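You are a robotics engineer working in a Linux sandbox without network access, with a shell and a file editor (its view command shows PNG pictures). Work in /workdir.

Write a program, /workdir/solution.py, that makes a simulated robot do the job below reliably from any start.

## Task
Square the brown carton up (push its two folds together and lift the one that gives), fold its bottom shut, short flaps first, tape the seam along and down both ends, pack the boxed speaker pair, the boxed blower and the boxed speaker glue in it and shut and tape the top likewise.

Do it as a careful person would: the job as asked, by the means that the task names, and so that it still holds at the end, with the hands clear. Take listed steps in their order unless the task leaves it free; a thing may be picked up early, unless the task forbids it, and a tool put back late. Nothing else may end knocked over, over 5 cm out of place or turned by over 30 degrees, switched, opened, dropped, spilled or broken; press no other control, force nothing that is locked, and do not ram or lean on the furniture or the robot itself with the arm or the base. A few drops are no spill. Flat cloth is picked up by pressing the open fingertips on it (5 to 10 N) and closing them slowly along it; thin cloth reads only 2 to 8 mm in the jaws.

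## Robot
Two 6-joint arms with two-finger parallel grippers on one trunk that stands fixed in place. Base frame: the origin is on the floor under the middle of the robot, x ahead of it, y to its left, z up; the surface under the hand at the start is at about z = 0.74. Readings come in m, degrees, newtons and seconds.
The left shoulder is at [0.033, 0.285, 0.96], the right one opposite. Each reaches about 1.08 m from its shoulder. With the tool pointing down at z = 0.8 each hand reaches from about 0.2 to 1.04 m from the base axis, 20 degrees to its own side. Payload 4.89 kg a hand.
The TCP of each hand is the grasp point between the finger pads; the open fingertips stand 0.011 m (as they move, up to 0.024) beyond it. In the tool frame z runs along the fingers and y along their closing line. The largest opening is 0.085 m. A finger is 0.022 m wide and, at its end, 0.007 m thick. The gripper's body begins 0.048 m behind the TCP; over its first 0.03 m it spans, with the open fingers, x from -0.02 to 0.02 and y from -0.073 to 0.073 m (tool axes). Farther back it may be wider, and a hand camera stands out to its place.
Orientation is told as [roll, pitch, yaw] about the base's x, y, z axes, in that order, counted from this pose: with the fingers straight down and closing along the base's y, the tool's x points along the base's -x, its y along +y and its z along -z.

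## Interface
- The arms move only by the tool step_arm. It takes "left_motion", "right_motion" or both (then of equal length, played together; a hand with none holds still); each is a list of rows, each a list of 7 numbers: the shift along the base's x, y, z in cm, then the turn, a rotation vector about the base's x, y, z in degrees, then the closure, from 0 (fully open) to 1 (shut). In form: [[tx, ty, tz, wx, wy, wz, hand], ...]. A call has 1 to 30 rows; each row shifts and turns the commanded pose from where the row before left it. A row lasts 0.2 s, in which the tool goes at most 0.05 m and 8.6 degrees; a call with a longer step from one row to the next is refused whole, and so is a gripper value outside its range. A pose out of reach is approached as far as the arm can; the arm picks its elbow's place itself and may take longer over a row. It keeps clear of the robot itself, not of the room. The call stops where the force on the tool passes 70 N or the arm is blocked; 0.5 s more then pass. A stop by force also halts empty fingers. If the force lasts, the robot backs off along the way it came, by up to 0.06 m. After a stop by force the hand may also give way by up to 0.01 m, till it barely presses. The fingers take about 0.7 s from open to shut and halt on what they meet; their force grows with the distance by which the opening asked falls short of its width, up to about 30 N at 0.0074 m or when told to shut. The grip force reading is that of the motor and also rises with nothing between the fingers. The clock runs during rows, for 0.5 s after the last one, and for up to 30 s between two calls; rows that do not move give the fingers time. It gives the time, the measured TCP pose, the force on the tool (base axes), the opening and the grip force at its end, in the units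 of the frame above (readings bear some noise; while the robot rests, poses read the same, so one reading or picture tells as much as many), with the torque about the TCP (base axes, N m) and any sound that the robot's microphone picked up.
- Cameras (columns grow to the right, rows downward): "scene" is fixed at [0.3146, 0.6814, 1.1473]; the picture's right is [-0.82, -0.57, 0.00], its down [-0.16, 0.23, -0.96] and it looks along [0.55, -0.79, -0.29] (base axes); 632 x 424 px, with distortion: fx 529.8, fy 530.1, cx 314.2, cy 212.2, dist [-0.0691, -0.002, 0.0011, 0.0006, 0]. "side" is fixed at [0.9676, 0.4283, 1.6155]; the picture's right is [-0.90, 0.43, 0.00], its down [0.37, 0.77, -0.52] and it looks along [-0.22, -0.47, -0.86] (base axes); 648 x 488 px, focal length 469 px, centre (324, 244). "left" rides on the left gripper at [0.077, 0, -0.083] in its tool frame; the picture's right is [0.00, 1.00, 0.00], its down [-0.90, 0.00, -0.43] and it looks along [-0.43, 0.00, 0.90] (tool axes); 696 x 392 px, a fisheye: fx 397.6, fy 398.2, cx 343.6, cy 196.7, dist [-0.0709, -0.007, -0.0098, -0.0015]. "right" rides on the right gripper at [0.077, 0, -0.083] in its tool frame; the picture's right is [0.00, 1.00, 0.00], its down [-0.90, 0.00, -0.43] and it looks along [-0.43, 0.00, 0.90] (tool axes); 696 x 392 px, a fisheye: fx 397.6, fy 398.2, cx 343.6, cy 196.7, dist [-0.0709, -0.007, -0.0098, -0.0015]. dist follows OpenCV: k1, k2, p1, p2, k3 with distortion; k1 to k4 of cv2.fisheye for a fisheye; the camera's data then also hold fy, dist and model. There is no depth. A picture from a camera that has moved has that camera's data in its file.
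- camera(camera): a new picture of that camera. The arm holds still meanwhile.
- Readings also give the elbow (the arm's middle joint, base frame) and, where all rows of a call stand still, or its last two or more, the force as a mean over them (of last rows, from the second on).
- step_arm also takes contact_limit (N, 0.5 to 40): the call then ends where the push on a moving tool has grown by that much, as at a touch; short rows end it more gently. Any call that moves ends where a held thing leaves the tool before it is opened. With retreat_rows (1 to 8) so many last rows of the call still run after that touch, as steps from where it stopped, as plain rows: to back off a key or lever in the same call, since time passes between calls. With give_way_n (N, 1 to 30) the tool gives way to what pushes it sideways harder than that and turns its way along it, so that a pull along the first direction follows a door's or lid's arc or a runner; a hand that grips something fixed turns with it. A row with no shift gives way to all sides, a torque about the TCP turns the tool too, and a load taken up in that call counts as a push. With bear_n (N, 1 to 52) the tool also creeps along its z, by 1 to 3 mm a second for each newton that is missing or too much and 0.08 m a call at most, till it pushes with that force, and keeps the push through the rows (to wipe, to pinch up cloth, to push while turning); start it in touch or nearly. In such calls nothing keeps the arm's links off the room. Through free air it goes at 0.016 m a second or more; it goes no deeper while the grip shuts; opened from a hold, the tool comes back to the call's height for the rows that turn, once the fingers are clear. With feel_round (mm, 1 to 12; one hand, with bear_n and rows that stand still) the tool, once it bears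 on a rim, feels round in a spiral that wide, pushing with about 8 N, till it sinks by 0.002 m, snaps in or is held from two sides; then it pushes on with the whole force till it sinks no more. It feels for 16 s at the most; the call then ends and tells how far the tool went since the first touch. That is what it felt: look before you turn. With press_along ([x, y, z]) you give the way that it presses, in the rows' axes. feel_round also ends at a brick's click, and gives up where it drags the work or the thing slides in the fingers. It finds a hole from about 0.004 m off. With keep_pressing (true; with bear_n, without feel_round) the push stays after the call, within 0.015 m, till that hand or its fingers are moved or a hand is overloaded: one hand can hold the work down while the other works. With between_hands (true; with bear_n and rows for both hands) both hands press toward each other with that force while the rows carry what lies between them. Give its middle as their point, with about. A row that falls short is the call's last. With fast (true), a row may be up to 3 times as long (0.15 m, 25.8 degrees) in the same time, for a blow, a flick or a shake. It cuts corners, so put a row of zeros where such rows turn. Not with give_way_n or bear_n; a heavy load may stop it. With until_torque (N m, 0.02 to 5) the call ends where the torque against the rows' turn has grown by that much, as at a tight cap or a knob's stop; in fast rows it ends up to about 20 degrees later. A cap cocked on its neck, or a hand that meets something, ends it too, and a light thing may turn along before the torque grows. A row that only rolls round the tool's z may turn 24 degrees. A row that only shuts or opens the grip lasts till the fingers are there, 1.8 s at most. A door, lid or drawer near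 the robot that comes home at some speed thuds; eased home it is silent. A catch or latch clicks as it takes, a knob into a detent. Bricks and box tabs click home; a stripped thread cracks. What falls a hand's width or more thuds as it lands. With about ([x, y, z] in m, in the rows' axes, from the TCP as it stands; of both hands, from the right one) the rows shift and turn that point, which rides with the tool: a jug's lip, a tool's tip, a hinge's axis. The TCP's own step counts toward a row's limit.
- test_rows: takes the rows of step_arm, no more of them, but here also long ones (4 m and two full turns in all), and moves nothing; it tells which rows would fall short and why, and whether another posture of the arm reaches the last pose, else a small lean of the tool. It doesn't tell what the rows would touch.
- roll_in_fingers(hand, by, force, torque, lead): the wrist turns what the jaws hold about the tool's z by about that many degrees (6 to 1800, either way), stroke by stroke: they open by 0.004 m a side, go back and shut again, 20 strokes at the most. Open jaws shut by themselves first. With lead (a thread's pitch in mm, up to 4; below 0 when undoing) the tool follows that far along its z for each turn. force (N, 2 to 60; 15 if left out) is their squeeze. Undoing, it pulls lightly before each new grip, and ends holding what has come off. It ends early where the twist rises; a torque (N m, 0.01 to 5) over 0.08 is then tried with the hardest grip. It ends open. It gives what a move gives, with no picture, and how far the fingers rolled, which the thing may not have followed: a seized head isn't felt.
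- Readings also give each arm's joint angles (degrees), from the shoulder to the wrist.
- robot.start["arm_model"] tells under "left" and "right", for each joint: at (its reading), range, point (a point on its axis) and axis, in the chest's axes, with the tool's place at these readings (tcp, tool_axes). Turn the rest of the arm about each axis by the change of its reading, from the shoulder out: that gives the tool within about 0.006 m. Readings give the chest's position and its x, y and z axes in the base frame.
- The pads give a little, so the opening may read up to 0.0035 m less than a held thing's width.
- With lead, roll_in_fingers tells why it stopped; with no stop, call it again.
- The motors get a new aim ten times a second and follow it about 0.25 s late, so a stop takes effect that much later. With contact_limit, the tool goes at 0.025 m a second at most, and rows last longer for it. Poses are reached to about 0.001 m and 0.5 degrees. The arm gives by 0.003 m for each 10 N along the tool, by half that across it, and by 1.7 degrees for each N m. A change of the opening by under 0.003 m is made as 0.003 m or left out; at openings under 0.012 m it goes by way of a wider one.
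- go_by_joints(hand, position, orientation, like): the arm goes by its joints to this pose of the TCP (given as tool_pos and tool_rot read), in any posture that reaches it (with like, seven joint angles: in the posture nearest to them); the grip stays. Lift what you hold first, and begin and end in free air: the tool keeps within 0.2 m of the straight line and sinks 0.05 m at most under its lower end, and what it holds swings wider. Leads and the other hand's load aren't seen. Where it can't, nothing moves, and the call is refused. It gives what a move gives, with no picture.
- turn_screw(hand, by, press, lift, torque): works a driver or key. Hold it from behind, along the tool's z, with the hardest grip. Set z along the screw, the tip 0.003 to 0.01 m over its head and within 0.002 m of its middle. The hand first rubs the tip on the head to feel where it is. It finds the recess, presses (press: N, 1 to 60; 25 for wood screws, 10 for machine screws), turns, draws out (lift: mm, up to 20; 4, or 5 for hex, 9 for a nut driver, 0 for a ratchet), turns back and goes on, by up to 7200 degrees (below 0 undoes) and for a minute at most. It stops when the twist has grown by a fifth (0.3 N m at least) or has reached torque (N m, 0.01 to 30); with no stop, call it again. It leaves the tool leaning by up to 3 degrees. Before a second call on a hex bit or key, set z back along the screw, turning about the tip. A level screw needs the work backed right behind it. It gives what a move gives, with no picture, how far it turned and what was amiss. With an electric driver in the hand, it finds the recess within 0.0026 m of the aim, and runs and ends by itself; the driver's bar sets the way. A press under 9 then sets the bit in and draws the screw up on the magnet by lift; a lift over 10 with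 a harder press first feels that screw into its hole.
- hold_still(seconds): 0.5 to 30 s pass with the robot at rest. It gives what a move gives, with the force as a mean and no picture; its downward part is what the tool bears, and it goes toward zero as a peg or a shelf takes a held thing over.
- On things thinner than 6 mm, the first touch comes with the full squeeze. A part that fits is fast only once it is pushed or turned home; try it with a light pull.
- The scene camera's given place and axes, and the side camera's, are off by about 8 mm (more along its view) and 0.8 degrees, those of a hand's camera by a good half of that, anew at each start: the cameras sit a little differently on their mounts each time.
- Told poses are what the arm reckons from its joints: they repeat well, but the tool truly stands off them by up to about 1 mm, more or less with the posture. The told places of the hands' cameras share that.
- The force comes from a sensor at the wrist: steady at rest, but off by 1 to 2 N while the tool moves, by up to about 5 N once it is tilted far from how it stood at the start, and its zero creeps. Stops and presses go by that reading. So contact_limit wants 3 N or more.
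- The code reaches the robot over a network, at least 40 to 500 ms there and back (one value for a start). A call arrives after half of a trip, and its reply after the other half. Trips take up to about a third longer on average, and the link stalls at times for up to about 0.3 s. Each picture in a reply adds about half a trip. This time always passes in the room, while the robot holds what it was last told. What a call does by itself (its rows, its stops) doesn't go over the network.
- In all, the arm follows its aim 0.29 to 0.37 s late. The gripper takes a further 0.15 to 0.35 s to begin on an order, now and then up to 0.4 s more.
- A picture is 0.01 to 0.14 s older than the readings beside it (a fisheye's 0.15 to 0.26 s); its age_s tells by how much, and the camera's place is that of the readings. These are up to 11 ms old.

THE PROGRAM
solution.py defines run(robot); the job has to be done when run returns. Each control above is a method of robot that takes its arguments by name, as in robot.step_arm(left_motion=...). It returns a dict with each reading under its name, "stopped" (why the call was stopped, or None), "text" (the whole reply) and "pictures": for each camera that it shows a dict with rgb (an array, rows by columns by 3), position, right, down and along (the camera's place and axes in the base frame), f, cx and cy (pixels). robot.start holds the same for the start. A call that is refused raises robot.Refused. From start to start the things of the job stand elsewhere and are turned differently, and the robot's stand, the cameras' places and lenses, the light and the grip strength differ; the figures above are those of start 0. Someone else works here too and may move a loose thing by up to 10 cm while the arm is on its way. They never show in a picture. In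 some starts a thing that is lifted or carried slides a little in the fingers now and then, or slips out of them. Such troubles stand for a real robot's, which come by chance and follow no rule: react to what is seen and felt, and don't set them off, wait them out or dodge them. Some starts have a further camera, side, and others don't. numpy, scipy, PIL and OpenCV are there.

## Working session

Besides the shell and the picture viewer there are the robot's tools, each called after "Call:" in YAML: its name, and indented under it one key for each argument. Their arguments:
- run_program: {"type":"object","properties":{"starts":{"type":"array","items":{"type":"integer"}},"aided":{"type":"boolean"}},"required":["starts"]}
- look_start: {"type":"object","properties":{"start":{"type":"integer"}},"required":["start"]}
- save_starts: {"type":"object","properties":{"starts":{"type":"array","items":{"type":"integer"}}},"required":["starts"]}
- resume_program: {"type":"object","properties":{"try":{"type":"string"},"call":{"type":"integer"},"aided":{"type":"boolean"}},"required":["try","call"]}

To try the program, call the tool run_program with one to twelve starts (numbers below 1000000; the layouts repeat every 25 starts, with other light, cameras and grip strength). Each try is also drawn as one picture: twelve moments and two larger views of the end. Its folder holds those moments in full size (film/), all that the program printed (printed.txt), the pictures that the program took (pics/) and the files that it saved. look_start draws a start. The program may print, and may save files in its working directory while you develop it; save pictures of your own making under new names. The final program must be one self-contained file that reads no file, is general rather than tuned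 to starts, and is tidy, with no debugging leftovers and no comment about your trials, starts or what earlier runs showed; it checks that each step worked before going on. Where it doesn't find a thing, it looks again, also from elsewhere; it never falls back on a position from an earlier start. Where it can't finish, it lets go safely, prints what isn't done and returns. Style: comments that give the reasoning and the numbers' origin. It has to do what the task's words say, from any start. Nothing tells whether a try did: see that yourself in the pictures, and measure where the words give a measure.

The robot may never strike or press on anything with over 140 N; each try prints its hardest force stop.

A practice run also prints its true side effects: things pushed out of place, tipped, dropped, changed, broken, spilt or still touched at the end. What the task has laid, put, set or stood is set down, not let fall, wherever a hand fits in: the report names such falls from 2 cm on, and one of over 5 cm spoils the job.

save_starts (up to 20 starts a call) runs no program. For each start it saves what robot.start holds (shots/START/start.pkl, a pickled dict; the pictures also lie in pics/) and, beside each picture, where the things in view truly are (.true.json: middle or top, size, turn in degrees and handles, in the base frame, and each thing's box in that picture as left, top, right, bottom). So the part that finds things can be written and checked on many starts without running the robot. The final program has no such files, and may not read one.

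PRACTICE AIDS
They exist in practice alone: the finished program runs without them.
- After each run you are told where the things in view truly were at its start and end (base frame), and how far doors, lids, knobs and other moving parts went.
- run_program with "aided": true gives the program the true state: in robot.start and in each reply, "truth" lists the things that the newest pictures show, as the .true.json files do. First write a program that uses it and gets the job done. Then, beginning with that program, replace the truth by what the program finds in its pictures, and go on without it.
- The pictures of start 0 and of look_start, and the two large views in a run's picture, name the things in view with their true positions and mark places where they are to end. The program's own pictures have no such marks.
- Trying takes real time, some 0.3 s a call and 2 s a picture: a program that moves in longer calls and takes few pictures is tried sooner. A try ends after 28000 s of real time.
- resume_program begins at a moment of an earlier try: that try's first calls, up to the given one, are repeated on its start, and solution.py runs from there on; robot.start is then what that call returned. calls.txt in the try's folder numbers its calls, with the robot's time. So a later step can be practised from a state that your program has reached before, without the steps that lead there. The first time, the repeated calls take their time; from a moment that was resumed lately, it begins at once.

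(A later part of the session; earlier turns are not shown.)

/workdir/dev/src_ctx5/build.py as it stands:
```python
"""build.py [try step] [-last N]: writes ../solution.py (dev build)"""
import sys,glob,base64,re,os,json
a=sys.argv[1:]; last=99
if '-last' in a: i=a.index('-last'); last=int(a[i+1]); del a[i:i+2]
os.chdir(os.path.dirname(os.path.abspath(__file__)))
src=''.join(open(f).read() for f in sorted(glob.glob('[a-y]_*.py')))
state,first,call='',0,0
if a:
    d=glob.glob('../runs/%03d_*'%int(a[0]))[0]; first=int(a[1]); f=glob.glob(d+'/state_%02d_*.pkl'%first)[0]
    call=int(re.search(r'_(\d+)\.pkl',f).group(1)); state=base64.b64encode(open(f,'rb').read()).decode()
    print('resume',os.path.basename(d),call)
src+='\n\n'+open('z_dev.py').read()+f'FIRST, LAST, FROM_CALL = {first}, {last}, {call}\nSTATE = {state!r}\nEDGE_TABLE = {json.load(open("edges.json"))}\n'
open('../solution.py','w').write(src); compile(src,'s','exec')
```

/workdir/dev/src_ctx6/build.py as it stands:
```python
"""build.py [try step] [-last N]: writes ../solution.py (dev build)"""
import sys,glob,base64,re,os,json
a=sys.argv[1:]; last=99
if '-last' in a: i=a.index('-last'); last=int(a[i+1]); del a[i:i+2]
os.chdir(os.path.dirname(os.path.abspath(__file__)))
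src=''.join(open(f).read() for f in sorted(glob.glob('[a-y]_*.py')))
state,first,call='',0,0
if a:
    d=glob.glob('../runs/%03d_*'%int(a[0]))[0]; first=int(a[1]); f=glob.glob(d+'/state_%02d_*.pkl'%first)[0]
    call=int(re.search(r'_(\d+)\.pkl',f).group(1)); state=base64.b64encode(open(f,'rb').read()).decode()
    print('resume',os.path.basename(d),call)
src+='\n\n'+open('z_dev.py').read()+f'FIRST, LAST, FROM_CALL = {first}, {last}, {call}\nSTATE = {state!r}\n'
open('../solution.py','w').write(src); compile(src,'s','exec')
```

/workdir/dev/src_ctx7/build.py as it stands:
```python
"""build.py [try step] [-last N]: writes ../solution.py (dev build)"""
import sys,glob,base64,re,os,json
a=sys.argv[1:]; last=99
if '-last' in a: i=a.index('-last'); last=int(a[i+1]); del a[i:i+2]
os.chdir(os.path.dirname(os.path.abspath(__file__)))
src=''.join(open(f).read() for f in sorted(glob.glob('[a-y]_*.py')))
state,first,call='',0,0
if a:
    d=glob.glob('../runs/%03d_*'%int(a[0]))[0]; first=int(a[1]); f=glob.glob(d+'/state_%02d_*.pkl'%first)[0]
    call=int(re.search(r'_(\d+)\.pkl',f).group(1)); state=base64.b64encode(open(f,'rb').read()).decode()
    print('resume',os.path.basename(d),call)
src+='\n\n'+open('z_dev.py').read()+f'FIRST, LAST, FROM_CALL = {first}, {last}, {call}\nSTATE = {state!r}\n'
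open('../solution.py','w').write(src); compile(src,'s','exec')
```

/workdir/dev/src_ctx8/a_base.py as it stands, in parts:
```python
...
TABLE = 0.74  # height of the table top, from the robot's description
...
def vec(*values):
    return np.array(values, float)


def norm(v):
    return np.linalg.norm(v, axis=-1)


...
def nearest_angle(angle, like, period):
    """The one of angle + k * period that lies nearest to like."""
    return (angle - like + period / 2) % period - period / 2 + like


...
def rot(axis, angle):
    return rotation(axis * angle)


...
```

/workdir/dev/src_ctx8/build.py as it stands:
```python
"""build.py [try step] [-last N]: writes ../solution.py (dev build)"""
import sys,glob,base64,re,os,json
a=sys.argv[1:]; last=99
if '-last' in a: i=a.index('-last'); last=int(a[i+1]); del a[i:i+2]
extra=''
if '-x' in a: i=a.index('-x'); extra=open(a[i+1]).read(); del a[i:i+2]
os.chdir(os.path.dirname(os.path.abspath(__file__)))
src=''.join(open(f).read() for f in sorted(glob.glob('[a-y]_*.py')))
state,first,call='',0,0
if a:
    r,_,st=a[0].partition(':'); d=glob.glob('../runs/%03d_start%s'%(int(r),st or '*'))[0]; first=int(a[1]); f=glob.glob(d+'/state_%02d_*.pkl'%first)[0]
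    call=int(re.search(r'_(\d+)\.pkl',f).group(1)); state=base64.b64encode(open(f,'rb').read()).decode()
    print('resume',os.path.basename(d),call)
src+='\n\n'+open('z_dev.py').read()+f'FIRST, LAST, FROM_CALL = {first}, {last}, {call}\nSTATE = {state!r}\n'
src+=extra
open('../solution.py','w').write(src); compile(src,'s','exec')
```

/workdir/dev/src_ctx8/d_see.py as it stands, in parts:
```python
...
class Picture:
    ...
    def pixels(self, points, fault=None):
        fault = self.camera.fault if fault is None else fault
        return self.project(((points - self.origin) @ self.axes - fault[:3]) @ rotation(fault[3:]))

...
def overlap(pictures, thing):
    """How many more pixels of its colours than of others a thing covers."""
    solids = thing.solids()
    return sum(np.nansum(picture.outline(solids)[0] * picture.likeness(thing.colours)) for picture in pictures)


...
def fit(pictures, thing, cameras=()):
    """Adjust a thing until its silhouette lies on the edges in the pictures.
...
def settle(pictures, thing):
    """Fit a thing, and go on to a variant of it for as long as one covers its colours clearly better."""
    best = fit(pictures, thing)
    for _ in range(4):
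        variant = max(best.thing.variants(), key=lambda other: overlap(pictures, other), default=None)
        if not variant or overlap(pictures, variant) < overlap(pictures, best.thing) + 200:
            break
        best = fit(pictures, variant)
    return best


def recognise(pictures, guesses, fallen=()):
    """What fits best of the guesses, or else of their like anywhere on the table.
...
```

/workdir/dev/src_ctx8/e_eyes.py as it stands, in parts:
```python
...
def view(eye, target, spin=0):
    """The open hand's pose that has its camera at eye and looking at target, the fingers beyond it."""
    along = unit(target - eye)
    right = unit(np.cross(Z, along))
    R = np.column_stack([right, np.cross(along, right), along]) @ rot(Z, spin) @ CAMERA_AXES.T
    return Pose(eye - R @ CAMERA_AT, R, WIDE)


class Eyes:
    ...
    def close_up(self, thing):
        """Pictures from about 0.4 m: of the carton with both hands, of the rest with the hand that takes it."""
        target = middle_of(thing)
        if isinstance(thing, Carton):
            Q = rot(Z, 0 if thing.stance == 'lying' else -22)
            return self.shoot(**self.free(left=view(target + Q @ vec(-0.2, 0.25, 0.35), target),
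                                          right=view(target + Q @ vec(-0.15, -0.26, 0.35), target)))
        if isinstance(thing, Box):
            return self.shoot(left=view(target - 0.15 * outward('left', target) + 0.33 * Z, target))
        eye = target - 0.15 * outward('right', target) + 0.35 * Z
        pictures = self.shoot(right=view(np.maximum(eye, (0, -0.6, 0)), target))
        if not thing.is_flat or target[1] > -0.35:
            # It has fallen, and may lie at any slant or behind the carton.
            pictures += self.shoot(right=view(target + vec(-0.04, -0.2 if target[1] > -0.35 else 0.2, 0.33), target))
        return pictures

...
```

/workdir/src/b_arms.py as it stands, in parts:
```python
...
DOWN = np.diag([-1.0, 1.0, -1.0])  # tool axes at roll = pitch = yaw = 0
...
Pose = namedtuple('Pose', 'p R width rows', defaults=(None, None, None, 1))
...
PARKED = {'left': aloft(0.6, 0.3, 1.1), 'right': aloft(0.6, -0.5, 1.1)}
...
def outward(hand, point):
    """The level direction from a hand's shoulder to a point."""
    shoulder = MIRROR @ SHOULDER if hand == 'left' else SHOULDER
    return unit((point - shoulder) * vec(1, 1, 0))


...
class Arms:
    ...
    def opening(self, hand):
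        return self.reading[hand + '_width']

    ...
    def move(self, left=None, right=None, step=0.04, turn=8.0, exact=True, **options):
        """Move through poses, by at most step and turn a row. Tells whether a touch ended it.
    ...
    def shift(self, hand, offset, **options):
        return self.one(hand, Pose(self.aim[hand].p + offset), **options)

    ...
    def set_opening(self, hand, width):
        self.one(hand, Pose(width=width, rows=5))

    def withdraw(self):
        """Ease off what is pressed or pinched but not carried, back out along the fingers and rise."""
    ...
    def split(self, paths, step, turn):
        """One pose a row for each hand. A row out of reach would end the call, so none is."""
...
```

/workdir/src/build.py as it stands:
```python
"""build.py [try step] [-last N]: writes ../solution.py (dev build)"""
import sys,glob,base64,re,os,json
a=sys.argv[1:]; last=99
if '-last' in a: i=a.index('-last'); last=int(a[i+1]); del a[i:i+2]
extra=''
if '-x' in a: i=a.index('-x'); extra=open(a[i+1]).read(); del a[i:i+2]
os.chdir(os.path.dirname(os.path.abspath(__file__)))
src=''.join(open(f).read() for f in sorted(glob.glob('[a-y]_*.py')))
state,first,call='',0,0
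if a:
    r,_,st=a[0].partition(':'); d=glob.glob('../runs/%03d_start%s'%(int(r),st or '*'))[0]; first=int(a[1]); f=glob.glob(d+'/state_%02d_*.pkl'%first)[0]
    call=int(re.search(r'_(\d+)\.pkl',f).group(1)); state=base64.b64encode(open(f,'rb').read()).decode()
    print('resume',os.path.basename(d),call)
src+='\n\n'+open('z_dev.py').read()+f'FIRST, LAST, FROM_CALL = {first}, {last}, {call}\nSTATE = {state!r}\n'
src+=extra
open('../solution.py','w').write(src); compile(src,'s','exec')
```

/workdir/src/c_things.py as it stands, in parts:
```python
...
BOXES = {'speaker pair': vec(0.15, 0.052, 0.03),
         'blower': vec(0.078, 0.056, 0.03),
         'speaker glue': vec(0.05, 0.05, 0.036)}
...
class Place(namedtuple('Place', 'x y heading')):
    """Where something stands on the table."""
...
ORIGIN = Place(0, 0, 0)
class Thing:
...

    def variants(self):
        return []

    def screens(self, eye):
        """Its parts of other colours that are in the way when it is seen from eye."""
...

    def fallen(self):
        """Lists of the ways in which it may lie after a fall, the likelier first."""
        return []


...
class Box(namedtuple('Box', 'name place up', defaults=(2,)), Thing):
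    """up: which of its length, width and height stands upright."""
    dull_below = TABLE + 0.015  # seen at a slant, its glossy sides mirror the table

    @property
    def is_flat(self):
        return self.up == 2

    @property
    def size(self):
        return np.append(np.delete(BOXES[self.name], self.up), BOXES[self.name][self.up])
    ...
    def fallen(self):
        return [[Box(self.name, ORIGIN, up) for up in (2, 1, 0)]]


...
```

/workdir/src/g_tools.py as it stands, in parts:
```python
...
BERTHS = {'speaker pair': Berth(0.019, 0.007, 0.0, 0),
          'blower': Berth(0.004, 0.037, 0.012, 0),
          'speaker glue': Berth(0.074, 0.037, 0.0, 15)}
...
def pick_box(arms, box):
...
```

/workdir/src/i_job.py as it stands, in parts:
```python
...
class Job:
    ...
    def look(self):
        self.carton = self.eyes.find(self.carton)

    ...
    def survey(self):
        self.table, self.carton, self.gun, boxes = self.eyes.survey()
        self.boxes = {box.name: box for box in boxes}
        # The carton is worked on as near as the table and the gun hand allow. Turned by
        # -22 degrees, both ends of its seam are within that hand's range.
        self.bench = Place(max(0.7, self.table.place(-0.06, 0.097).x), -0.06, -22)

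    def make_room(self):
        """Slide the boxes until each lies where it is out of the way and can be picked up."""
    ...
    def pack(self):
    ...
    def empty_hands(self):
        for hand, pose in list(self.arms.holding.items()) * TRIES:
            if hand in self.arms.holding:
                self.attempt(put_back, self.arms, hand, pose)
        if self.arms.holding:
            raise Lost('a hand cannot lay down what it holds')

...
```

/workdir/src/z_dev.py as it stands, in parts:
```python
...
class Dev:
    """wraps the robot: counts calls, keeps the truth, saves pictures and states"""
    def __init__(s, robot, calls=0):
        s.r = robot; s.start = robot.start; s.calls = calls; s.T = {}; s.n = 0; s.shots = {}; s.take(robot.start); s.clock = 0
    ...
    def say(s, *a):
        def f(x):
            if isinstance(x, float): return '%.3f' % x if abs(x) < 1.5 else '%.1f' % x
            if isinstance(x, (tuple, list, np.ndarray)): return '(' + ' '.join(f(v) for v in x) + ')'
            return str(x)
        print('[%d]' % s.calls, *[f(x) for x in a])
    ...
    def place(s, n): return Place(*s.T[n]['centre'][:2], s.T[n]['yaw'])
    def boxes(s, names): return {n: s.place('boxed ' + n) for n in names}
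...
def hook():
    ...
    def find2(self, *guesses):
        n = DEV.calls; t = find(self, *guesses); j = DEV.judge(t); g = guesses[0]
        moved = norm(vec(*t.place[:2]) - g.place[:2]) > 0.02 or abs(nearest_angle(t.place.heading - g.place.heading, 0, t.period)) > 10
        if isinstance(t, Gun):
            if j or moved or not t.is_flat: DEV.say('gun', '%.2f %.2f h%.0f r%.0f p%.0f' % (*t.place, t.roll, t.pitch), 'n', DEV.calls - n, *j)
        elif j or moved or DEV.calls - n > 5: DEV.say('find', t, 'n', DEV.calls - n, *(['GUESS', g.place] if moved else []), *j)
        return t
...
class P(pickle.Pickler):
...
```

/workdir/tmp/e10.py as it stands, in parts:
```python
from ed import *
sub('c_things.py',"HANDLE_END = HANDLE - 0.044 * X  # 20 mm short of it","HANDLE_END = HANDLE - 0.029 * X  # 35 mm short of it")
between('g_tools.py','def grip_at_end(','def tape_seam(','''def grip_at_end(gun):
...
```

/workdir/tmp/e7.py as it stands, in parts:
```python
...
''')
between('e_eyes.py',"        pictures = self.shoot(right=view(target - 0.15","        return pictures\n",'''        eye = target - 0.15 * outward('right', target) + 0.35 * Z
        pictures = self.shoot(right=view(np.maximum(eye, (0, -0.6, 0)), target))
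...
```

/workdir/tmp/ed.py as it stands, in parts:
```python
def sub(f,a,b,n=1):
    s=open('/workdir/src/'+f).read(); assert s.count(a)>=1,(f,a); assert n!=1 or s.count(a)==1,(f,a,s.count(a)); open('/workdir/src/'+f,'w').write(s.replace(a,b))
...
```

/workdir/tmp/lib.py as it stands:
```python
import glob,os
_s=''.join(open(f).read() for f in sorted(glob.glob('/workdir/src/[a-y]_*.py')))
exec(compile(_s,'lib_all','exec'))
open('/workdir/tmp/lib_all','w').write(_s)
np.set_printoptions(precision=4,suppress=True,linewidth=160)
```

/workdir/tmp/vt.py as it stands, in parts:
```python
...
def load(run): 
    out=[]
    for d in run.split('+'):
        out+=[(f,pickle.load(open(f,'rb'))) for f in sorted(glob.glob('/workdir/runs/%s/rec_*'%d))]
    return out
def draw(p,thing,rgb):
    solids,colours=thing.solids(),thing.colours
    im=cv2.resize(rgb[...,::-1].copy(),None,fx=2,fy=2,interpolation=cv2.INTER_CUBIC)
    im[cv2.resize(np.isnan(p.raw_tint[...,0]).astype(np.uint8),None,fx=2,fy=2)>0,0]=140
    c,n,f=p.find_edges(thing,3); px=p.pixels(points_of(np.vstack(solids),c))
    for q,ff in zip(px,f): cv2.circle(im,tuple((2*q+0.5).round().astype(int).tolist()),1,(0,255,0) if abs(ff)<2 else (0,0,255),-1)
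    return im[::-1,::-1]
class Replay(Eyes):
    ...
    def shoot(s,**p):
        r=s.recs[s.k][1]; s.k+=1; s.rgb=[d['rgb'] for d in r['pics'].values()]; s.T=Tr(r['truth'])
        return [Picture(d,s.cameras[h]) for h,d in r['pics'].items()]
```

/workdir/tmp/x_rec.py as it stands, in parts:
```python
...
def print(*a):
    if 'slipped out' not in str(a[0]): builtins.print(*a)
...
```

Call:
resume_program:
  try: "064_start39"
  call: 298
  aided: true

```text
start 39: the program ran to its end; ended at 964 s after 250 calls; force stops 0; side effects: spares fan is still touched; spares speakers was dropped, not set down; spares fan was dropped, not set down; spares glue was dropped, not set down; boxed speaker pair was let fall 9 cm into its place; boxed blower was let fall 10 cm into its place; picture: runs/070_start39/film.png
truly, at the start (base frame, m): brown carton middle [0.777, -0.089, 0.742], turned -97.0 degrees; boxed speaker pair middle [0.946, 0.258, 0.755], turned -33.0 degrees; brown carton inside top [0.732, -0.084, 0.818], turned -97.0 degrees; boxed blower middle [0.923, 0.076, 0.755], turned -134.0 degrees; boxed speaker glue middle [0.666, 0.205, 0.758], turned 80.0 degrees; brown carton back bottom flap middle [0.671, -0.228, 0.751], turned to 0.0 degrees (shut 90.0, open 0.0); brown carton right bottom flap middle [0.671, -0.263, 0.744], turned to -0.0 degrees (shut 90.0, open 0.0); brown carton back wall middle [0.76, -0.238, 0.751], turned to 178.0 degrees (shut 90.0, open 0.0); brown carton back top flap middle [0.848, -0.248, 0.751], turned to 0.0 degrees (shut 90.0, open 0.0); brown carton front bottom flap middle [0.688, -0.079, 0.742], turned to 0.0 degrees (shut 90.0, open 0.0); red tape gun middle [0.843, -0.444, 0.769],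 turned 20.0 degrees; brown carton left bottom flap middle [0.696, -0.045, 0.748], turned to 0.0 degrees (shut 90.0, open 0.0); brown carton left wall middle [0.781, -0.054, 0.748], turned to 2.0 degrees (shut 90.0, open 0.0); brown carton front top flap middle [0.865, -0.099, 0.742], turned to 0.0 degrees (shut 90.0, open 0.0); brown carton left top flap middle [0.865, -0.064, 0.748], turned to 0.0 degrees (shut 90.0, open 0.0)
truly, at the end (base frame, m): brown carton middle [0.674, -0.132, 0.792], turned 157.0 degrees; boxed speaker pair middle [0.825, 0.248, 0.755], turned -39.0 degrees; brown carton inside top [0.704, -0.061, 0.748], turned 157.0 degrees; boxed blower middle [0.767, 0.157, 0.755], turned -147.0 degrees; boxed speaker glue middle [0.661, 0.161, 0.758], turned 89.0 degrees; brown carton back wall middle [0.728, 0.012, 0.792], turned to 92.5 degrees (shut 90.0, open 0.0); brown carton back top flap middle [0.727, 0.011, 0.881], turned to 0.9 degrees (shut 90.0, open 0.0); brown carton back bottom flap middle [0.713, -0.023, 0.742], turned to 90.0 degrees (shut 90.0, open 0.0); brown carton right bottom flap middle [0.633, -0.03, 0.745], turned to 89.8 degrees (shut 90.0, open 0.0); brown carton right wall middle [0.598, -0.017, 0.792], turned to 87.5 degrees (shut 90.0, open 0.0); brown carton left bottom flap middle [0.768, -0.09, 0.746], turned to 89.8 degrees (shut 90.0, open 0.0); brown carton left wall middle [0.804, -0.103, 0.792], turned to 87.5 degrees (shut 90.0, open 0.0); brown carton right top flap middle [0.598, -0.017, 0.877], turned to 0.0 degrees (shut 90.0, open 0.0); brown carton front bottom flap middle [0.689, -0.097, 0.742], turned to 90.1 degrees (shut 90.0, open 0.0); brown carton left top flap middle [0.804, -0.103, 0.877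], turned to 0.0 degrees (shut 90.0, open 0.0); brown carton front top flap middle [0.674, -0.132, 0.881], turned to 0.7 degrees (shut 90.0, open 0.0)
truly, parts that move: brown carton back bottom flap turns from 90 (shut) to 0 (open) degrees: 0 at the start, -0.7 to 90.3 on the way, 90 at the end; brown carton right bottom flap turns from 90 (shut) to 0 (open) degrees: -0 at the start, -0.1 to 98.2 on the way, 89.8 at the end; brown carton back wall turns from 90 (shut) to 0 (open) degrees: 178 at the start, 45 to 178 on the way, 92.5 at the end; brown carton back top flap turns from 90 (shut) to 0 (open) degrees: 0 at the start, 0 to 2.3 on the way, 0.9 at the end; brown carton front bottom flap turns from 90 (shut) to 0 (open) degrees: 0 at the start, -1.1 to 90.3 on the way, 90.1 at the end; brown carton left bottom flap turns from 90 (shut) to 0 (open) degrees: 0 at the start, 0 to 163 on the way, 89.8 at the end; brown carton left wall turns from 90 (shut) to 0 (open) degrees: 2 at the start, 2 to 135 on the way, 87.5 at the end; brown carton front top flap turns from 90 (shut) to 0 (open) degrees: 0 at the start, 0 to 1.7 on the way, 0.7 at the end
[318] DROP speaker pair (0.930 0.292 0.755) 0
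[338] DROP blower (0.869 0.184 0.755) 0
[344] find (blower (0.854 0.188 47.0) 0) n 3 WRONG UP (0.869 0.184 0.755)
Trouble: the thing to slide is not under the finger
[372] DROP speaker glue (0.642 0.168 0.758) 0
[384] find (speaker glue (0.640 0.167 -3.7) 2) n 6 GUESS (0.665 0.204 -10.4)
[411] DROP speaker pair (0.772 0.295 0.755) 0
[417] find (speaker pair (0.771 0.294 -34.3) 2) n 6 GUESS (0.930 0.290 -34.2)
[434] DROP blower (0.749 0.183 0.755) 0
[451] find (blower (0.752 0.197 -57.7) 2) n 14 GUESS (0.869 0.183 46.8) OFF (2.6 14.5 -89.7)
[467] find (blower (0.769 0.171 -57.2) 2) n 3 OFF (2.1 14.0 89.8)
[481] DROP speaker glue (0.641 0.134 0.758) 0
[487] find (blower (0.769 0.171 -57.1) 2) n 3 OFF (2.4 14.1 89.9)
[493] find (speaker glue (0.632 0.130 -0.444) 1) n 6 GUESS (0.660 0.169 -4.7) WRONG UP (0.641 0.134 0.758)
Trouble: the thing to slide is not under the finger
[504] find (blower (0.770 0.171 -56.8) 2) n 3 OFF (2.6 14.1 -89.8)
[520] find (blower (0.769 0.171 -57.1) 2) n 3 OFF (2.4 14.1 89.9)
[534] DROP speaker pair (0.825 0.248 0.755) 0
[540] find (speaker pair (0.824 0.247 -38.9) 2) n 6 GUESS (0.771 0.294 -34.5)
[543] find (blower (0.770 0.171 -57.3) 2) n 3 OFF (2.7 14.3 89.7)
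[548] FAILED a finger came down on something at the blower
```

```bash
cd /workdir/tmp && cat vt.py; sed -n 75,149p ../src/d_see.py
```

```text
from lib import *
import pickle,time
exec(open('/workdir/src/z_dev.py').read().split('class P(')[0])
class Tr(Dev):
    def __init__(s,T): s.T=T
def load(run): 
    out=[]
    for d in run.split('+'):
        out+=[(f,pickle.load(open(f,'rb'))) for f in sorted(glob.glob('/workdir/runs/%s/rec_*'%d))]
    return out
def draw(p,thing,rgb):
    solids,colours=thing.solids(),thing.colours
    im=cv2.resize(rgb[...,::-1].copy(),None,fx=2,fy=2,interpolation=cv2.INTER_CUBIC)
    im[cv2.resize(np.isnan(p.raw_tint[...,0]).astype(np.uint8),None,fx=2,fy=2)>0,0]=140
    c,n,f=p.find_edges(thing,3); px=p.pixels(points_of(np.vstack(solids),c))
    for q,ff in zip(px,f): cv2.circle(im,tuple((2*q+0.5).round().astype(int).tolist()),1,(0,255,0) if abs(ff)<2 else (0,0,255),-1)
    return im[::-1,::-1]
class Replay(Eyes):
    def __init__(s,recs): Eyes.__init__(s,None); s.recs=list(recs); s.k=0
    def free(s,**p): return p
    def shoot(s,**p):
        r=s.recs[s.k][1]; s.k+=1; s.rgb=[d['rgb'] for d in r['pics'].values()]; s.T=Tr(r['truth'])
        return [Picture(d,s.cameras[h]) for h,d in r['pics'].items()]
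                pure = TINTS[colour] / (TINTS[colour] @ TINTS[colour])
                strength, off_hue = tint @ pure, np.abs(tint @ vec(-pure[1], pure[0]))
                maps.append(np.clip(np.minimum(4 * (strength - 0.55), 10 * (0.15 + 0.15 * strength - off_hue)), -1, 1))
            self.likenesses[colours] = np.max(maps, axis=0).astype(np.float32)
        return self.likenesses[colours]

    @staticmethod
    def sample(image, pixels):
        """An image's values at a table of pixels."""
        return cv2.remap(image, pixels.astype(np.float32), None, cv2.INTER_LINEAR, borderValue=(np.nan,) * 3)

    def outline(self, solids):
        """The solids' contours: the mask that they cover, and points along them about 5 pixels apart.

        A point is given as two vertices and the share of the way between them.
        """
        vertices = np.vstack(solids)
        rays, pixels = vertices - self.origin, self.pixels(vertices)
        ahead = unit(rays.mean(0))
        right = unit(np.cross(self.axes[:, 1], ahead))
        flat = rays @ np.column_stack([right, np.cross(ahead, right)]) / np.maximum(rays @ ahead, 0.01)[:, None]
        cover, contours, first = np.zeros(self.brightness.shape, np.float32), [], 0
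        for solid in solids:
            hull = first + cv2.convexHull(flat[first:first + len(solid)].astype(np.float32), returnPoints=False)[:, 0]
            following = np.roll(hull, -1)
            counts = 1 + (norm(pixels[following] - pixels[hull]) / 5).astype(int)
            shares = np.concatenate([np.arange(count) / count for count in counts])
            contours.append((hull.repeat(counts), following.repeat(counts), shares[:, None]))
            polygon = self.pixels(points_of(vertices, contours[-1]))
            cv2.fillPoly(cover, [(8 * polygon).round().astype(np.int32)], 1, shift=3)
            first += len(solid)
        return cover, [np.concatenate(part) for part in zip(*contours)]

    def find_edges(self, thing, reach):
        """Seek the edge of a thing's colours up to reach pixels to either side of its silhouette.

        Gives the silhouette's points that are in view, their outward normals, and how far out the
        edge lies from each (not a number where there is none).
        """
        solids = thing.solids()
        vertices, (cover, (i, j, share)) = np.vstack(solids), self.outline(solids)
        for screen in thing.screens(self.origin):
            cover[self.outline([screen])[0] > 0] = np.nan
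        pixels = self.pixels(points_of(vertices, (i, j, share)))
        normals = (self.pixels(points_of(vertices, (i, j, share + 0.01))) - pixels)[:, ::-1] * (1, -1)
        normals /= norm(normals)[:, None] + 1e-12

        def across(image, offsets):
            return self.sample(image, pixels[:, None] + normals[:, None] * np.reshape(offsets, (-1, 1)))

        offsets = np.arange(-reach, reach + 0.1, 0.5)
        likeness = self.likeness(thing.colours)
        step = across(likeness, offsets - 2.5) - across(likeness, offsets + 2.5)
        sharpness = norm(across(self.raw_tint, offsets - 1) - across(self.raw_tint, offsets + 1))
        merit = np.nan_to_num((step > 1) * sharpness) * np.exp(-(offsets / reach) ** 2 / 2)
        found = np.where(merit.max(1) > 0, offsets[merit.argmax(1)], np.nan)
        free = (across(cover, (-3, 2.5, 5)).round() == (1, 0, 0)).all(1) & np.isfinite(step[:, len(offsets) // 2])
        free &= np.minimum(vertices[i, 2], vertices[j, 2]) > thing.dull_below
        return (i[free], j[free], share[free]), normals[free], found[free]


def points_of(vertices, contour):
    i, j, share = contour
    return blend(vertices[i], vertices[j], share)


def overlap(pictures, thing):
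    """How many more pixels of its colours than of others a thing covers."""
    solids = thing.solids()
    return sum(np.nansum(picture.outline(solids)[0] * picture.likeness(thing.colours)) for picture in pictures)


def grid(xs, ys, z):
    return np.stack(np.meshgrid(xs, ys, [z], indexing='ij'), -1)[:, :, 0]
```

```bash
cd /workdir/tmp && cat > t8.py <<'E'
from vt import *
import sys
from multiprocessing import Pool
def go(run):
    out=[]
    recs=load(run); E=Replay(recs); E.survey()
    for k,(f,r) in enumerate(recs):
        if r['tag']!='close_up' or list(r['pics'])!=['left']: continue
        E.k=k; P=E.shoot(); p=P[0]
        c=[(norm(p.pixels(vec(*E.T.T['boxed '+n]['centre'])[None])[0]-(344,196)),n) for n in BOXES if 'boxed '+n in E.T.T]
        d,n=min(c)
        if d>60 or 'brown carton' not in E.T.T: continue
        if E.T.T['boxed '+n]['centre'][2]>0.76: continue
        pl=E.T.place('boxed '+n); res=[]
        for up in (2,1,0):
            for dh in (0,90):
                b=Box(n,pl._replace(heading=pl.heading+dh),up)
                if dh and b.period==90: continue
                F=fit(P,b); res.append((F.match,F.points,overlap(P,F.thing),up,dh))
        t=res[0]; w=max(res[1:],key=lambda x:x[0]); wo=max(res[1:],key=lambda x:x[2]); wp=max(res[1:],key=lambda x:x[1])
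        out.append((n,t[0],w[0],t[1],wp[1],t[2],wo[2],f[-30:]))
    return out
if __name__=='__main__':
    R=sum(Pool(6).map(go,sys.argv[1:]),[])
    for n in BOXES:
        A=np.array([r[1:7] for r in R if r[0]==n]); print(n,len(A))
        print(' match true',np.percentile(A[:,0],[0,5,50]).round(2),'wrong',np.percentile(A[:,1],[50,95,100]).round(2),'margin',np.percentile(A[:,0]-A[:,1],[0,5,50]).round(2))
        print(' points margin',np.percentile(A[:,2]-A[:,3],[0,5,50]).round(2),' overlap margin',np.percentile(A[:,4]-A[:,5],[0,5,50]).round(0),'true',np.percentile(A[:,4],[0,50]).round(0))
E
time python t8.py 064_start27 064_start47 064_start34 064_start39+070_start39 064_start40 064_start33 052_start41 052_start42 052_start43 052_start44 052_start36 052_start30
```

```text
speaker pair 68
 match true [0.96 0.96 0.98] wrong [0.93 0.95 0.95] margin [0.02 0.05 0.07]
 points margin [2. 3. 4.]  overlap margin [-325. -275. 1954.] true [5139. 5964.]
blower 83
 match true [0.93 0.93 0.97] wrong [0.95 1.   1.  ] margin [-0.07 -0.03  0.01]
 points margin [1. 2. 4.]  overlap margin [-99.  45. 337.] true [2570. 3183.]
speaker glue 101
 match true [0.9  0.91 0.94] wrong [0.95 1.   1.  ] margin [-0.1  -0.09 -0.04]
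 points margin [-6.  0.  2.]  overlap margin [-231. -184.  168.] true [1405. 2439.]
real	1m11.406s
user	2m14.183s
sys	0m3.531s
```

```bash
cd /workdir/tmp && cat > e1.py <<'E'
from ed import *
sub('e_eyes.py', """            return self.shoot(left=view(target - 0.15 * outward('left', target) + 0.33 * Z, target))
""", """            # In a single picture it would look much the same lying on its side.
            out = outward('left', target)
            return [picture for offset in (-0.15 * out, 0.19 * np.cross(Z, out) - 0.1 * out)
                    for picture in self.shoot(left=view(target + offset + 0.33 * Z, target))]
""")
sub('c_things.py', """    dull_below = TABLE + 0.015  # seen""", """    least_match = 0.8
    dull_below = TABLE + 0.015  # seen""")
sub('z_dev.py', "DEV.calls - n > 5: DEV.say", "DEV.calls - n > 6: DEV.say")
E
python e1.py; cat > x_box.py <<'E'
def scratch(job):
    arms = job.arms; arms.__init__(DEV); rng = np.random.default_rng(SEED); job.make_room()
    for k in range(DROPS):
        try:
            name = list(BOXES)[k % 3]; box = job.boxes[name]
            box = Box(name, box.place._replace(heading=nearest_angle(box.place.heading, job.bench.heading, box.period)))
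            pick_box(arms, box); arms.shift('left', 0.06 * Z)
            if k % 3:
                R = box.place.Q @ rot(Y, -65 - BERTHS[name].lean) @ DOWN; z = TABLE + 0.07
                if k > 3: R = rot(Z, 40) @ R
            else: R = rot(box.place.Q @ X, -72) @ arms.aim['left'].R; z = TABLE + 0.055
            arms.move(left=Pose(R=R), exact=False); arms.move(left=Pose(vec(*arms.aim['left'].p[:2], z - 0.04)), exact=False, step=0.005, contact_limit=4)
            arms.holding.clear(); arms.set_opening('left', arms.opening('left') + 0.02); arms.shift('left', -0.07 * R[:, 2], exact=False, step=0.01); arms.shift('left', 0.1 * Z, exact=False); arms.move(left=PARKED['left'])
            DEV.camera(camera='left'); DEV.say('DROP', name, DEV.T['boxed ' + name]['centre'], DEV.T['boxed ' + name]['tilt'])
            job.make_room()
        except Trouble as e: DEV.say('FAILED', e); arms.withdraw(); job.empty_hands(); job.make_room()
        except Lost as e: DEV.say('FAILED', e); break
_say = Dev.say
Dev.say = lambda s, *a: None if a[0] in ('at', 'grip') else _say(s, *a)
SEED, DROPS = 2, 9
E
cd ..; python src/build.py 64:39 8 -x tmp/x_box.py
```

```text
resume 064_start39 298
```

Call:
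resume_program:
  try: "064_start39"
  call: 298
  aided: true

```text
start 39: the program ran to its end; ended at 892 s after 190 calls; force stops 0; side effects: none; picture: runs/071_start39/film.png
truly, at the start (base frame, m): brown carton middle [0.777, -0.089, 0.742], turned -97.0 degrees; boxed speaker pair middle [0.946, 0.258, 0.755], turned -33.0 degrees; brown carton inside top [0.732, -0.084, 0.818], turned -97.0 degrees; boxed blower middle [0.923, 0.076, 0.755], turned -134.0 degrees; boxed speaker glue middle [0.666, 0.205, 0.758], turned 80.0 degrees; brown carton back bottom flap middle [0.671, -0.228, 0.751], turned to 0.0 degrees (shut 90.0, open 0.0); brown carton right bottom flap middle [0.671, -0.263, 0.744], turned to -0.0 degrees (shut 90.0, open 0.0); brown carton back wall middle [0.76, -0.238, 0.751], turned to 178.0 degrees (shut 90.0, open 0.0); brown carton back top flap middle [0.848, -0.248, 0.751], turned to 0.0 degrees (shut 90.0, open 0.0); brown carton front bottom flap middle [0.688, -0.079, 0.742], turned to 0.0 degrees (shut 90.0, open 0.0); red tape gun middle [0.843, -0.444, 0.769], turned 20.0 degrees; brown carton left bottom flap middle [0.696, -0.045, 0.748], turned to 0.0 degrees (shut 90.0, open 0.0); brown carton left wall middle [0.781, -0.054, 0.748], turned to 2.0 degrees (shut 90.0, open 0.0); brown carton front top flap middle [0.865, -0.099, 0.742], turned to 0.0 degrees (shut 90.0, open 0.0); brown carton left top flap middle [0.865, -0.064, 0.748], turned to 0.0 degrees (shut 90.0, open 0.0)
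truly, at the end (base frame, m): brown carton middle [0.676, -0.179, 0.792], turned 165.0 degrees; boxed speaker pair middle [0.76, 0.267, 0.755], turned -33.0 degrees; boxed blower middle [0.877, 0.184, 0.755], turned -134.0 degrees; boxed speaker glue middle [0.663, 0.203, 0.765], turned 80.0 degrees; red tape gun middle [0.846, -0.446, 0.769], turned 20.0 degrees; brown carton back top flap middle [0.71, -0.031, 0.881], turned to 2.4 degrees (shut 90.0, open 0.0); brown carton front top flap middle [0.676, -0.179, 0.881], turned to 0.7 degrees (shut 90.0, open 0.0); brown carton right top flap middle [0.586, -0.075, 0.877], turned to 0.0 degrees (shut 90.0, open 0.0); brown carton back wall middle [0.711, -0.029, 0.792], turned to 92.5 degrees (shut 90.0, open 0.0); brown carton left top flap middle [0.801, -0.134, 0.877], turned to 0.0 degrees (shut 90.0, open 0.0)
truly, parts that move: brown carton back bottom flap turns from 90 (shut) to 0 (open) degrees: 0 at the start, 0 to 90 on the way, 90 at the end; brown carton right bottom flap turns from 90 (shut) to 0 (open) degrees: -0 at the start, -0 to 89.8 on the way, 89.8 at the end; brown carton back wall turns from 90 (shut) to 0 (open) degrees: 178 at the start, 92.5 to 178 on the way, 92.5 at the end; brown carton back top flap turns from 90 (shut) to 0 (open) degrees: 0 at the start, 0 to 2.4 on the way, 2.4 at the end; brown carton front bottom flap turns from 90 (shut) to 0 (open) degrees: 0 at the start, 0 to 90.1 on the way, 90.1 at the end; brown carton left bottom flap turns from 90 (shut) to 0 (open) degrees: 0 at the start, 0 to 89.8 on the way, 89.8 at the end; brown carton left wall turns from 90 (shut) to 0 (open) degrees: 2 at the start, 2 to 87.5 on the way, 87.5 at the end; brown carton front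 top flap turns from 90 (shut) to 0 (open) degrees: 0 at the start, 0 to 0.7 on the way, 0.7 at the end
[324] FAILED [0.82 0.36 0.81] is too far for the left hand
[338] find (speaker pair (0.760 0.265 -33.5) 2) n 12 GUESS (0.921 0.279 -33.4)
[382] FAILED stopped in row 21 (left hand): the arm was blocked (forearm on something outside); the commanded pose is now the measured one
[420] DROP speaker glue (0.663 0.203 0.765) 90
[488] FAILED the speaker glue is not to be seen
```

```bash
cd /workdir/tmp && cat > t9.py <<'E'
from vt import *
recs=load('064_start39'); E=Replay(recs); E.survey()
R=load('071_start39'); E.recs=R; ims=[]
ks=[k for k,(f,r) in enumerate(R) if int(f.split('rec_')[1][:4])>420]
print([(R[k][0].split('rec_')[1][:-4]) for k in ks][:14])
E.k=ks[4]; P=E.shoot(); rg=list(E.rgb); P+=E.shoot(); rg+=E.rgb
t=E.T.T['boxed speaker glue']; print(t)
for up in (2,1):
  for h in (80,170):
    F=fit(P,Box('speaker glue',Place(*t['centre'][:2],h),up)); print(up,h,F)
    if up==1:
      for p,rgb in zip(P,rg):
        im=draw(p,F.thing,rgb); ims.append(im[392-130:392+130,696-150:696+150])
cv2.imwrite('s.png',np.hstack(ims))
print(recognise(P,[Box('speaker glue',Place(0.666,0.205,-10))],Box('speaker glue',ORIGIN).fallen()))
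E
python t9.py
```

```text
['0423_close_up', '0426_close_up', '0429_close_up', '0432_close_up', '0435_close_up', '0438_close_up', '0442_overview', '0446_overview', '0449_close_up', '0452_close_up', '0456_overview', '0460_overview', '0464_overview', '0468_overview']
{'name': 'boxed speaker glue', 'centre': [0.663, 0.203, 0.765], 'size': [0.05, 0.05, 0.036], 'yaw': 80.0, 'tilt': 90, 'foot_top_z': [0.74, 0.79]}
2 80 Fit(thing=Box(name='speaker glue', place=Place(x=np.float64(0.6621029754954784), y=np.float64(0.19963772045365563), heading=np.float64(79.57097252336098)), up=2), match=np.float64(0.5121951219512195), points=np.int64(21))
2 170 Fit(thing=Box(name='speaker glue', place=Place(x=np.float64(0.6621029754954799), y=np.float64(0.19963772045365352), heading=np.float64(169.57097252335953)), up=2), match=np.float64(0.5121951219512195), points=np.int64(21))
1 80 Fit(thing=Box(name='speaker glue', place=Place(x=np.float64(0.6614022134921032), y=np.float64(0.20254854079954118), heading=np.float64(80.29127761883343)), up=1), match=np.float64(0.9459459459459459), points=np.int64(35))
1 170 Fit(thing=Box(name='speaker glue', place=Place(x=np.float64(0.6532900520694146), y=np.float64(0.1968481049501478), heading=np.float64(169.7255877487692)), up=1), match=np.float64(0.8421052631578947), points=np.int64(32))
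(None, Box(name='speaker glue', place=Place(x=np.float64(0.6760000000000003), y=np.float64(0.19200000000000095), heading=np.float64(-10.0)), up=1))
```

View /workdir/tmp/s.png

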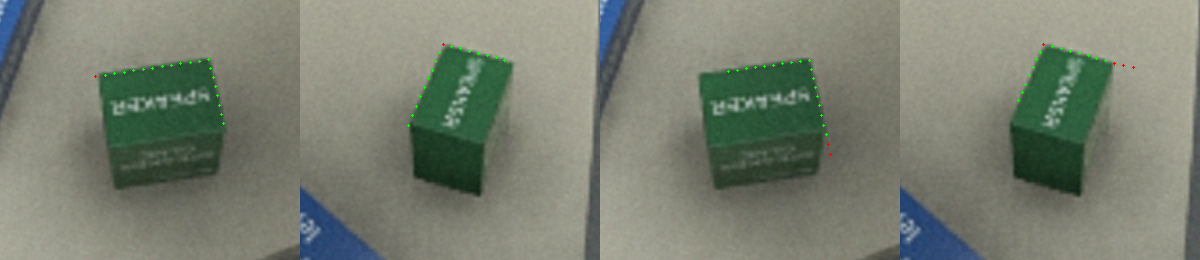

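```bash
cd /workdir/tmp && cat > t8.py <<'E'
from vt import *
import sys
from multiprocessing import Pool
recs=load('064_start39'); E=Replay(recs); E.survey()
R=load('071_start39'); E.recs=R
def go(k):
        f,r=R[k]
        if k+1>=len(R) or any(q['tag']!='close_up' or list(q['pics'])!=['left'] for _,q in R[k:k+2]): return
        E.k=k; P=E.shoot()+E.shoot()
        d,n=min((max(norm(p.pixels(vec(*E.T.T['boxed '+n]['centre'])[None])[0]-(344,196)) for p in P),n) for n in BOXES if 'boxed '+n in E.T.T)
        if d>60: return
        pl=E.T.place('boxed '+n); res=[]; tup=2 if E.T.T['boxed '+n]['tilt']<5 else 1
        for up in (2,1,0):
            for dh in (0,45,90,135):
                F=fit(P,Box(n,pl._replace(heading=pl.heading+dh),up)); b=F.thing
                ok=np.allclose(b.size,Box(n,pl,tup).size) and abs(nearest_angle(b.place.heading-pl.heading,0,b.period))<5
                res.append((ok,round(F.match,2),int(overlap(P,b)),up,dh))
        t=res[0 if tup==2 else 4]; W=[x for x in res if not x[0]]
        return '%s %s true %.2f %d | best match %s best overlap %s'%(f[-17:-13],n[:9],t[1],t[2],[float(v) for v in max(W,key=lambda x:x[1])[1:3]],[float(v) for v in max(W,key=lambda x:x[2])[1:3]])
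for s in [s for s in Pool(6).map(go,range(len(R))) if s][::2]: print(s)
E
time python t8.py
```

```text
0301 speaker p true 1.00 12490 | best match [0.95, 8727.0] best overlap [0.95, 8727.0]
0313 speaker g true 0.95 4986 | best match [0.76, 4184.0] best overlap [0.71, 4222.0]
0341 blower true 0.96 5628 | best match [0.6, 1223.0] best overlap [0.5, 4058.0]
0360 speaker p true 1.00 12859 | best match [0.95, 8842.0] best overlap [0.95, 8842.0]
0372 speaker g true 0.98 4994 | best match [0.76, 4272.0] best overlap [0.73, 4300.0]
0399 blower true 0.94 5738 | best match [0.62, 1295.0] best overlap [0.5, 4173.0]
0423 speaker p true 1.00 13027 | best match [0.94, 8987.0] best overlap [0.94, 8987.0]
0435 speaker g true 0.95 2806 | best match [0.84, 906.0] best overlap [0.51, 1758.0]
0471 speaker g true 0.95 2841 | best match [0.87, 927.0] best overlap [0.51, 1800.0]
real	0m7.872s
user	0m9.297s
sys	0m0.319s
```

```bash
cd /workdir/tmp && cat > e1.py <<'E'
from ed import *
sub('c_things.py', """    def fallen(self):
        return [[Box(self.name, ORIGIN, up) for up in (2, 1, 0)]]
""", """    def variants(self):
        return [Box(self.name, self.place._replace(heading=self.place.heading + turn), up)
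                for up in (2, 1, 0) for turn in (0, 45, 90, 135)]
""")
sub('d_see.py', """        variant = max(best.thing.variants(), key=lambda other: overlap(pictures, other), default=None)
""", """        variants = best.thing.variants()
        if isinstance(thing, Box):
            # Its variants differ so little that they must be fitted before they can be compared.
            variants = [fit(pictures, other).thing for other in variants]
        variant = max(variants, key=lambda other: overlap(pictures, other), default=None)
""")
E
python e1.py; python t9.py | tail -1; cat t1.py | head -20; time python t1.py 064_start27 064_start47 064_start34 064_start39 064_start40 064_start33 2>&1 | cut -c1-220
```

```text
(Box(name='speaker glue', place=Place(x=np.float64(0.6612914708920209), y=np.float64(0.20247114427947682), heading=np.float64(80.27911650083618)), up=1), Box(name='speaker glue', place=Place(x=np.float64(0.6612914708920209), y=np.float64(0.20247114427947682), heading=np.float64(80.27911650083618)), up=1))
from vt import *
import sys
for run in sys.argv[1:]:
    E=Replay(load(run)); t=time.time()
    table,c,g,bs=E.survey(); T=E.T
    def err(a,b,per): return '%.1f %.1f %.1f'%((a[0]-b[0])*1e3,(a[1]-b[1])*1e3,nearest_angle(a[2]-b[2],0,per))
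    print(run,'%.1fs'%(time.time()-t),table,'| C',err(c.place,T.carton('lying',0).place,360),'| G',err(g.place,T.gun(),360),*['| '+err(b.place,T.place('boxed '+b.name),b.period) for b in bs])
064_start27 10.7s Table(angle=0, near=np.float64(0.6500000000000017), left=np.float64(0.39000000000000146)) | C 2.3 0.4 -0.3 | G 2.8 0.7 0.7 | 0.3 0.7 -0.7 | -0.3 0.9 0.0 | -0.4 1.6 -0.3
064_start47 10.1s Table(angle=0, near=np.float64(0.6400000000000017), left=np.float64(0.4400000000000015)) | C -0.0 -0.1 -0.1 | G -0.6 1.6 0.4 | -0.5 0.4 -0.1 | -0.8 -0.3 0.9 | -0.7 -0.4 0.7
064_start34 11.0s Table(angle=0, near=np.float64(0.6000000000000016), left=np.float64(0.4400000000000015)) | C 0.4 1.0 -0.1 | G 0.5 3.9 0.2 | -2.6 1.4 -0.1 | -2.2 0.8 0.0 | 0.1 1.1 0.3
064_start39 13.2s Table(angle=0, near=np.float64(0.6000000000000016), left=np.float64(0.48000000000000154)) | C -1.5 -1.8 0.4 | G -0.8 -0.4 0.2 | -0.5 -1.4 -0.8 | -0.3 -1.7 0.5 | 0.1 -1.7 -0.5
064_start40 16.8s Table(angle=0, near=np.float64(0.6400000000000017), left=np.float64(0.39000000000000146)) | C 0.6 -1.1 -0.2 | G -0.1 0.7 0.6 | 0.5 -0.1 -0.9 | 0.8 -0.3 0.1 | 0.6 -0.6 -0.1
064_start33 14.9s Table(angle=0, near=np.float64(0.6400000000000017), left=np.float64(0.49000000000000155)) | C 0.1 -1.6 -0.4 | G -1.3 -0.6 -0.0 | -1.2 -1.9 0.6 | -0.3 -1.9 0.6 | -0.8 -1.3 0.6
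real	1m17.134s
user	1m16.408s
sys	0m0.830s
```

```bash
cd /workdir && cat > tmp/x_box2.py <<'E'
def scratch(job):
    arms = job.arms; arms.__init__(DEV); job.look(); job.make_room(); DEV.say(job.boxes)
    for name, lean in (('blower', 75), ('speaker pair', 0)):
        try:
            box = job.boxes[name]
            box = Box(name, box.place._replace(heading=nearest_angle(box.place.heading, job.bench.heading, box.period)))
            pick_box(arms, box); arms.shift('left', 0.1 * Z)
            R = rot(Z, -10) @ (rot(Y, -lean) @ DOWN if lean else rot(Z, 90) @ rot(X, 70) @ DOWN)
            arms.move(left=Pose(vec(0.93, 0.36 if lean else 0.2, TABLE + 0.2), R), exact=False); arms.shift('left', -0.17 * Z, exact=False, step=0.005, contact_limit=4)
            arms.holding.clear(); arms.set_opening('left', arms.opening('left') + 0.025); arms.shift('left', -0.07 * R[:, 2], exact=False, step=0.01); arms.shift('left', 0.1 * Z, exact=False); arms.move(left=PARKED['left'])
            DEV.camera(camera='left'); DEV.say('DROP', name, DEV.T['boxed ' + name]['centre'], DEV.T['boxed ' + name]['tilt'])
            job.make_room()
        except Trouble as e: DEV.say('FAILED', e); arms.withdraw(); job.empty_hands(); job.make_room()
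    job.pack()
E
python src/build.py 64:39 8 -x tmp/x_box2.py
```

```text
resume 064_start39 298
```

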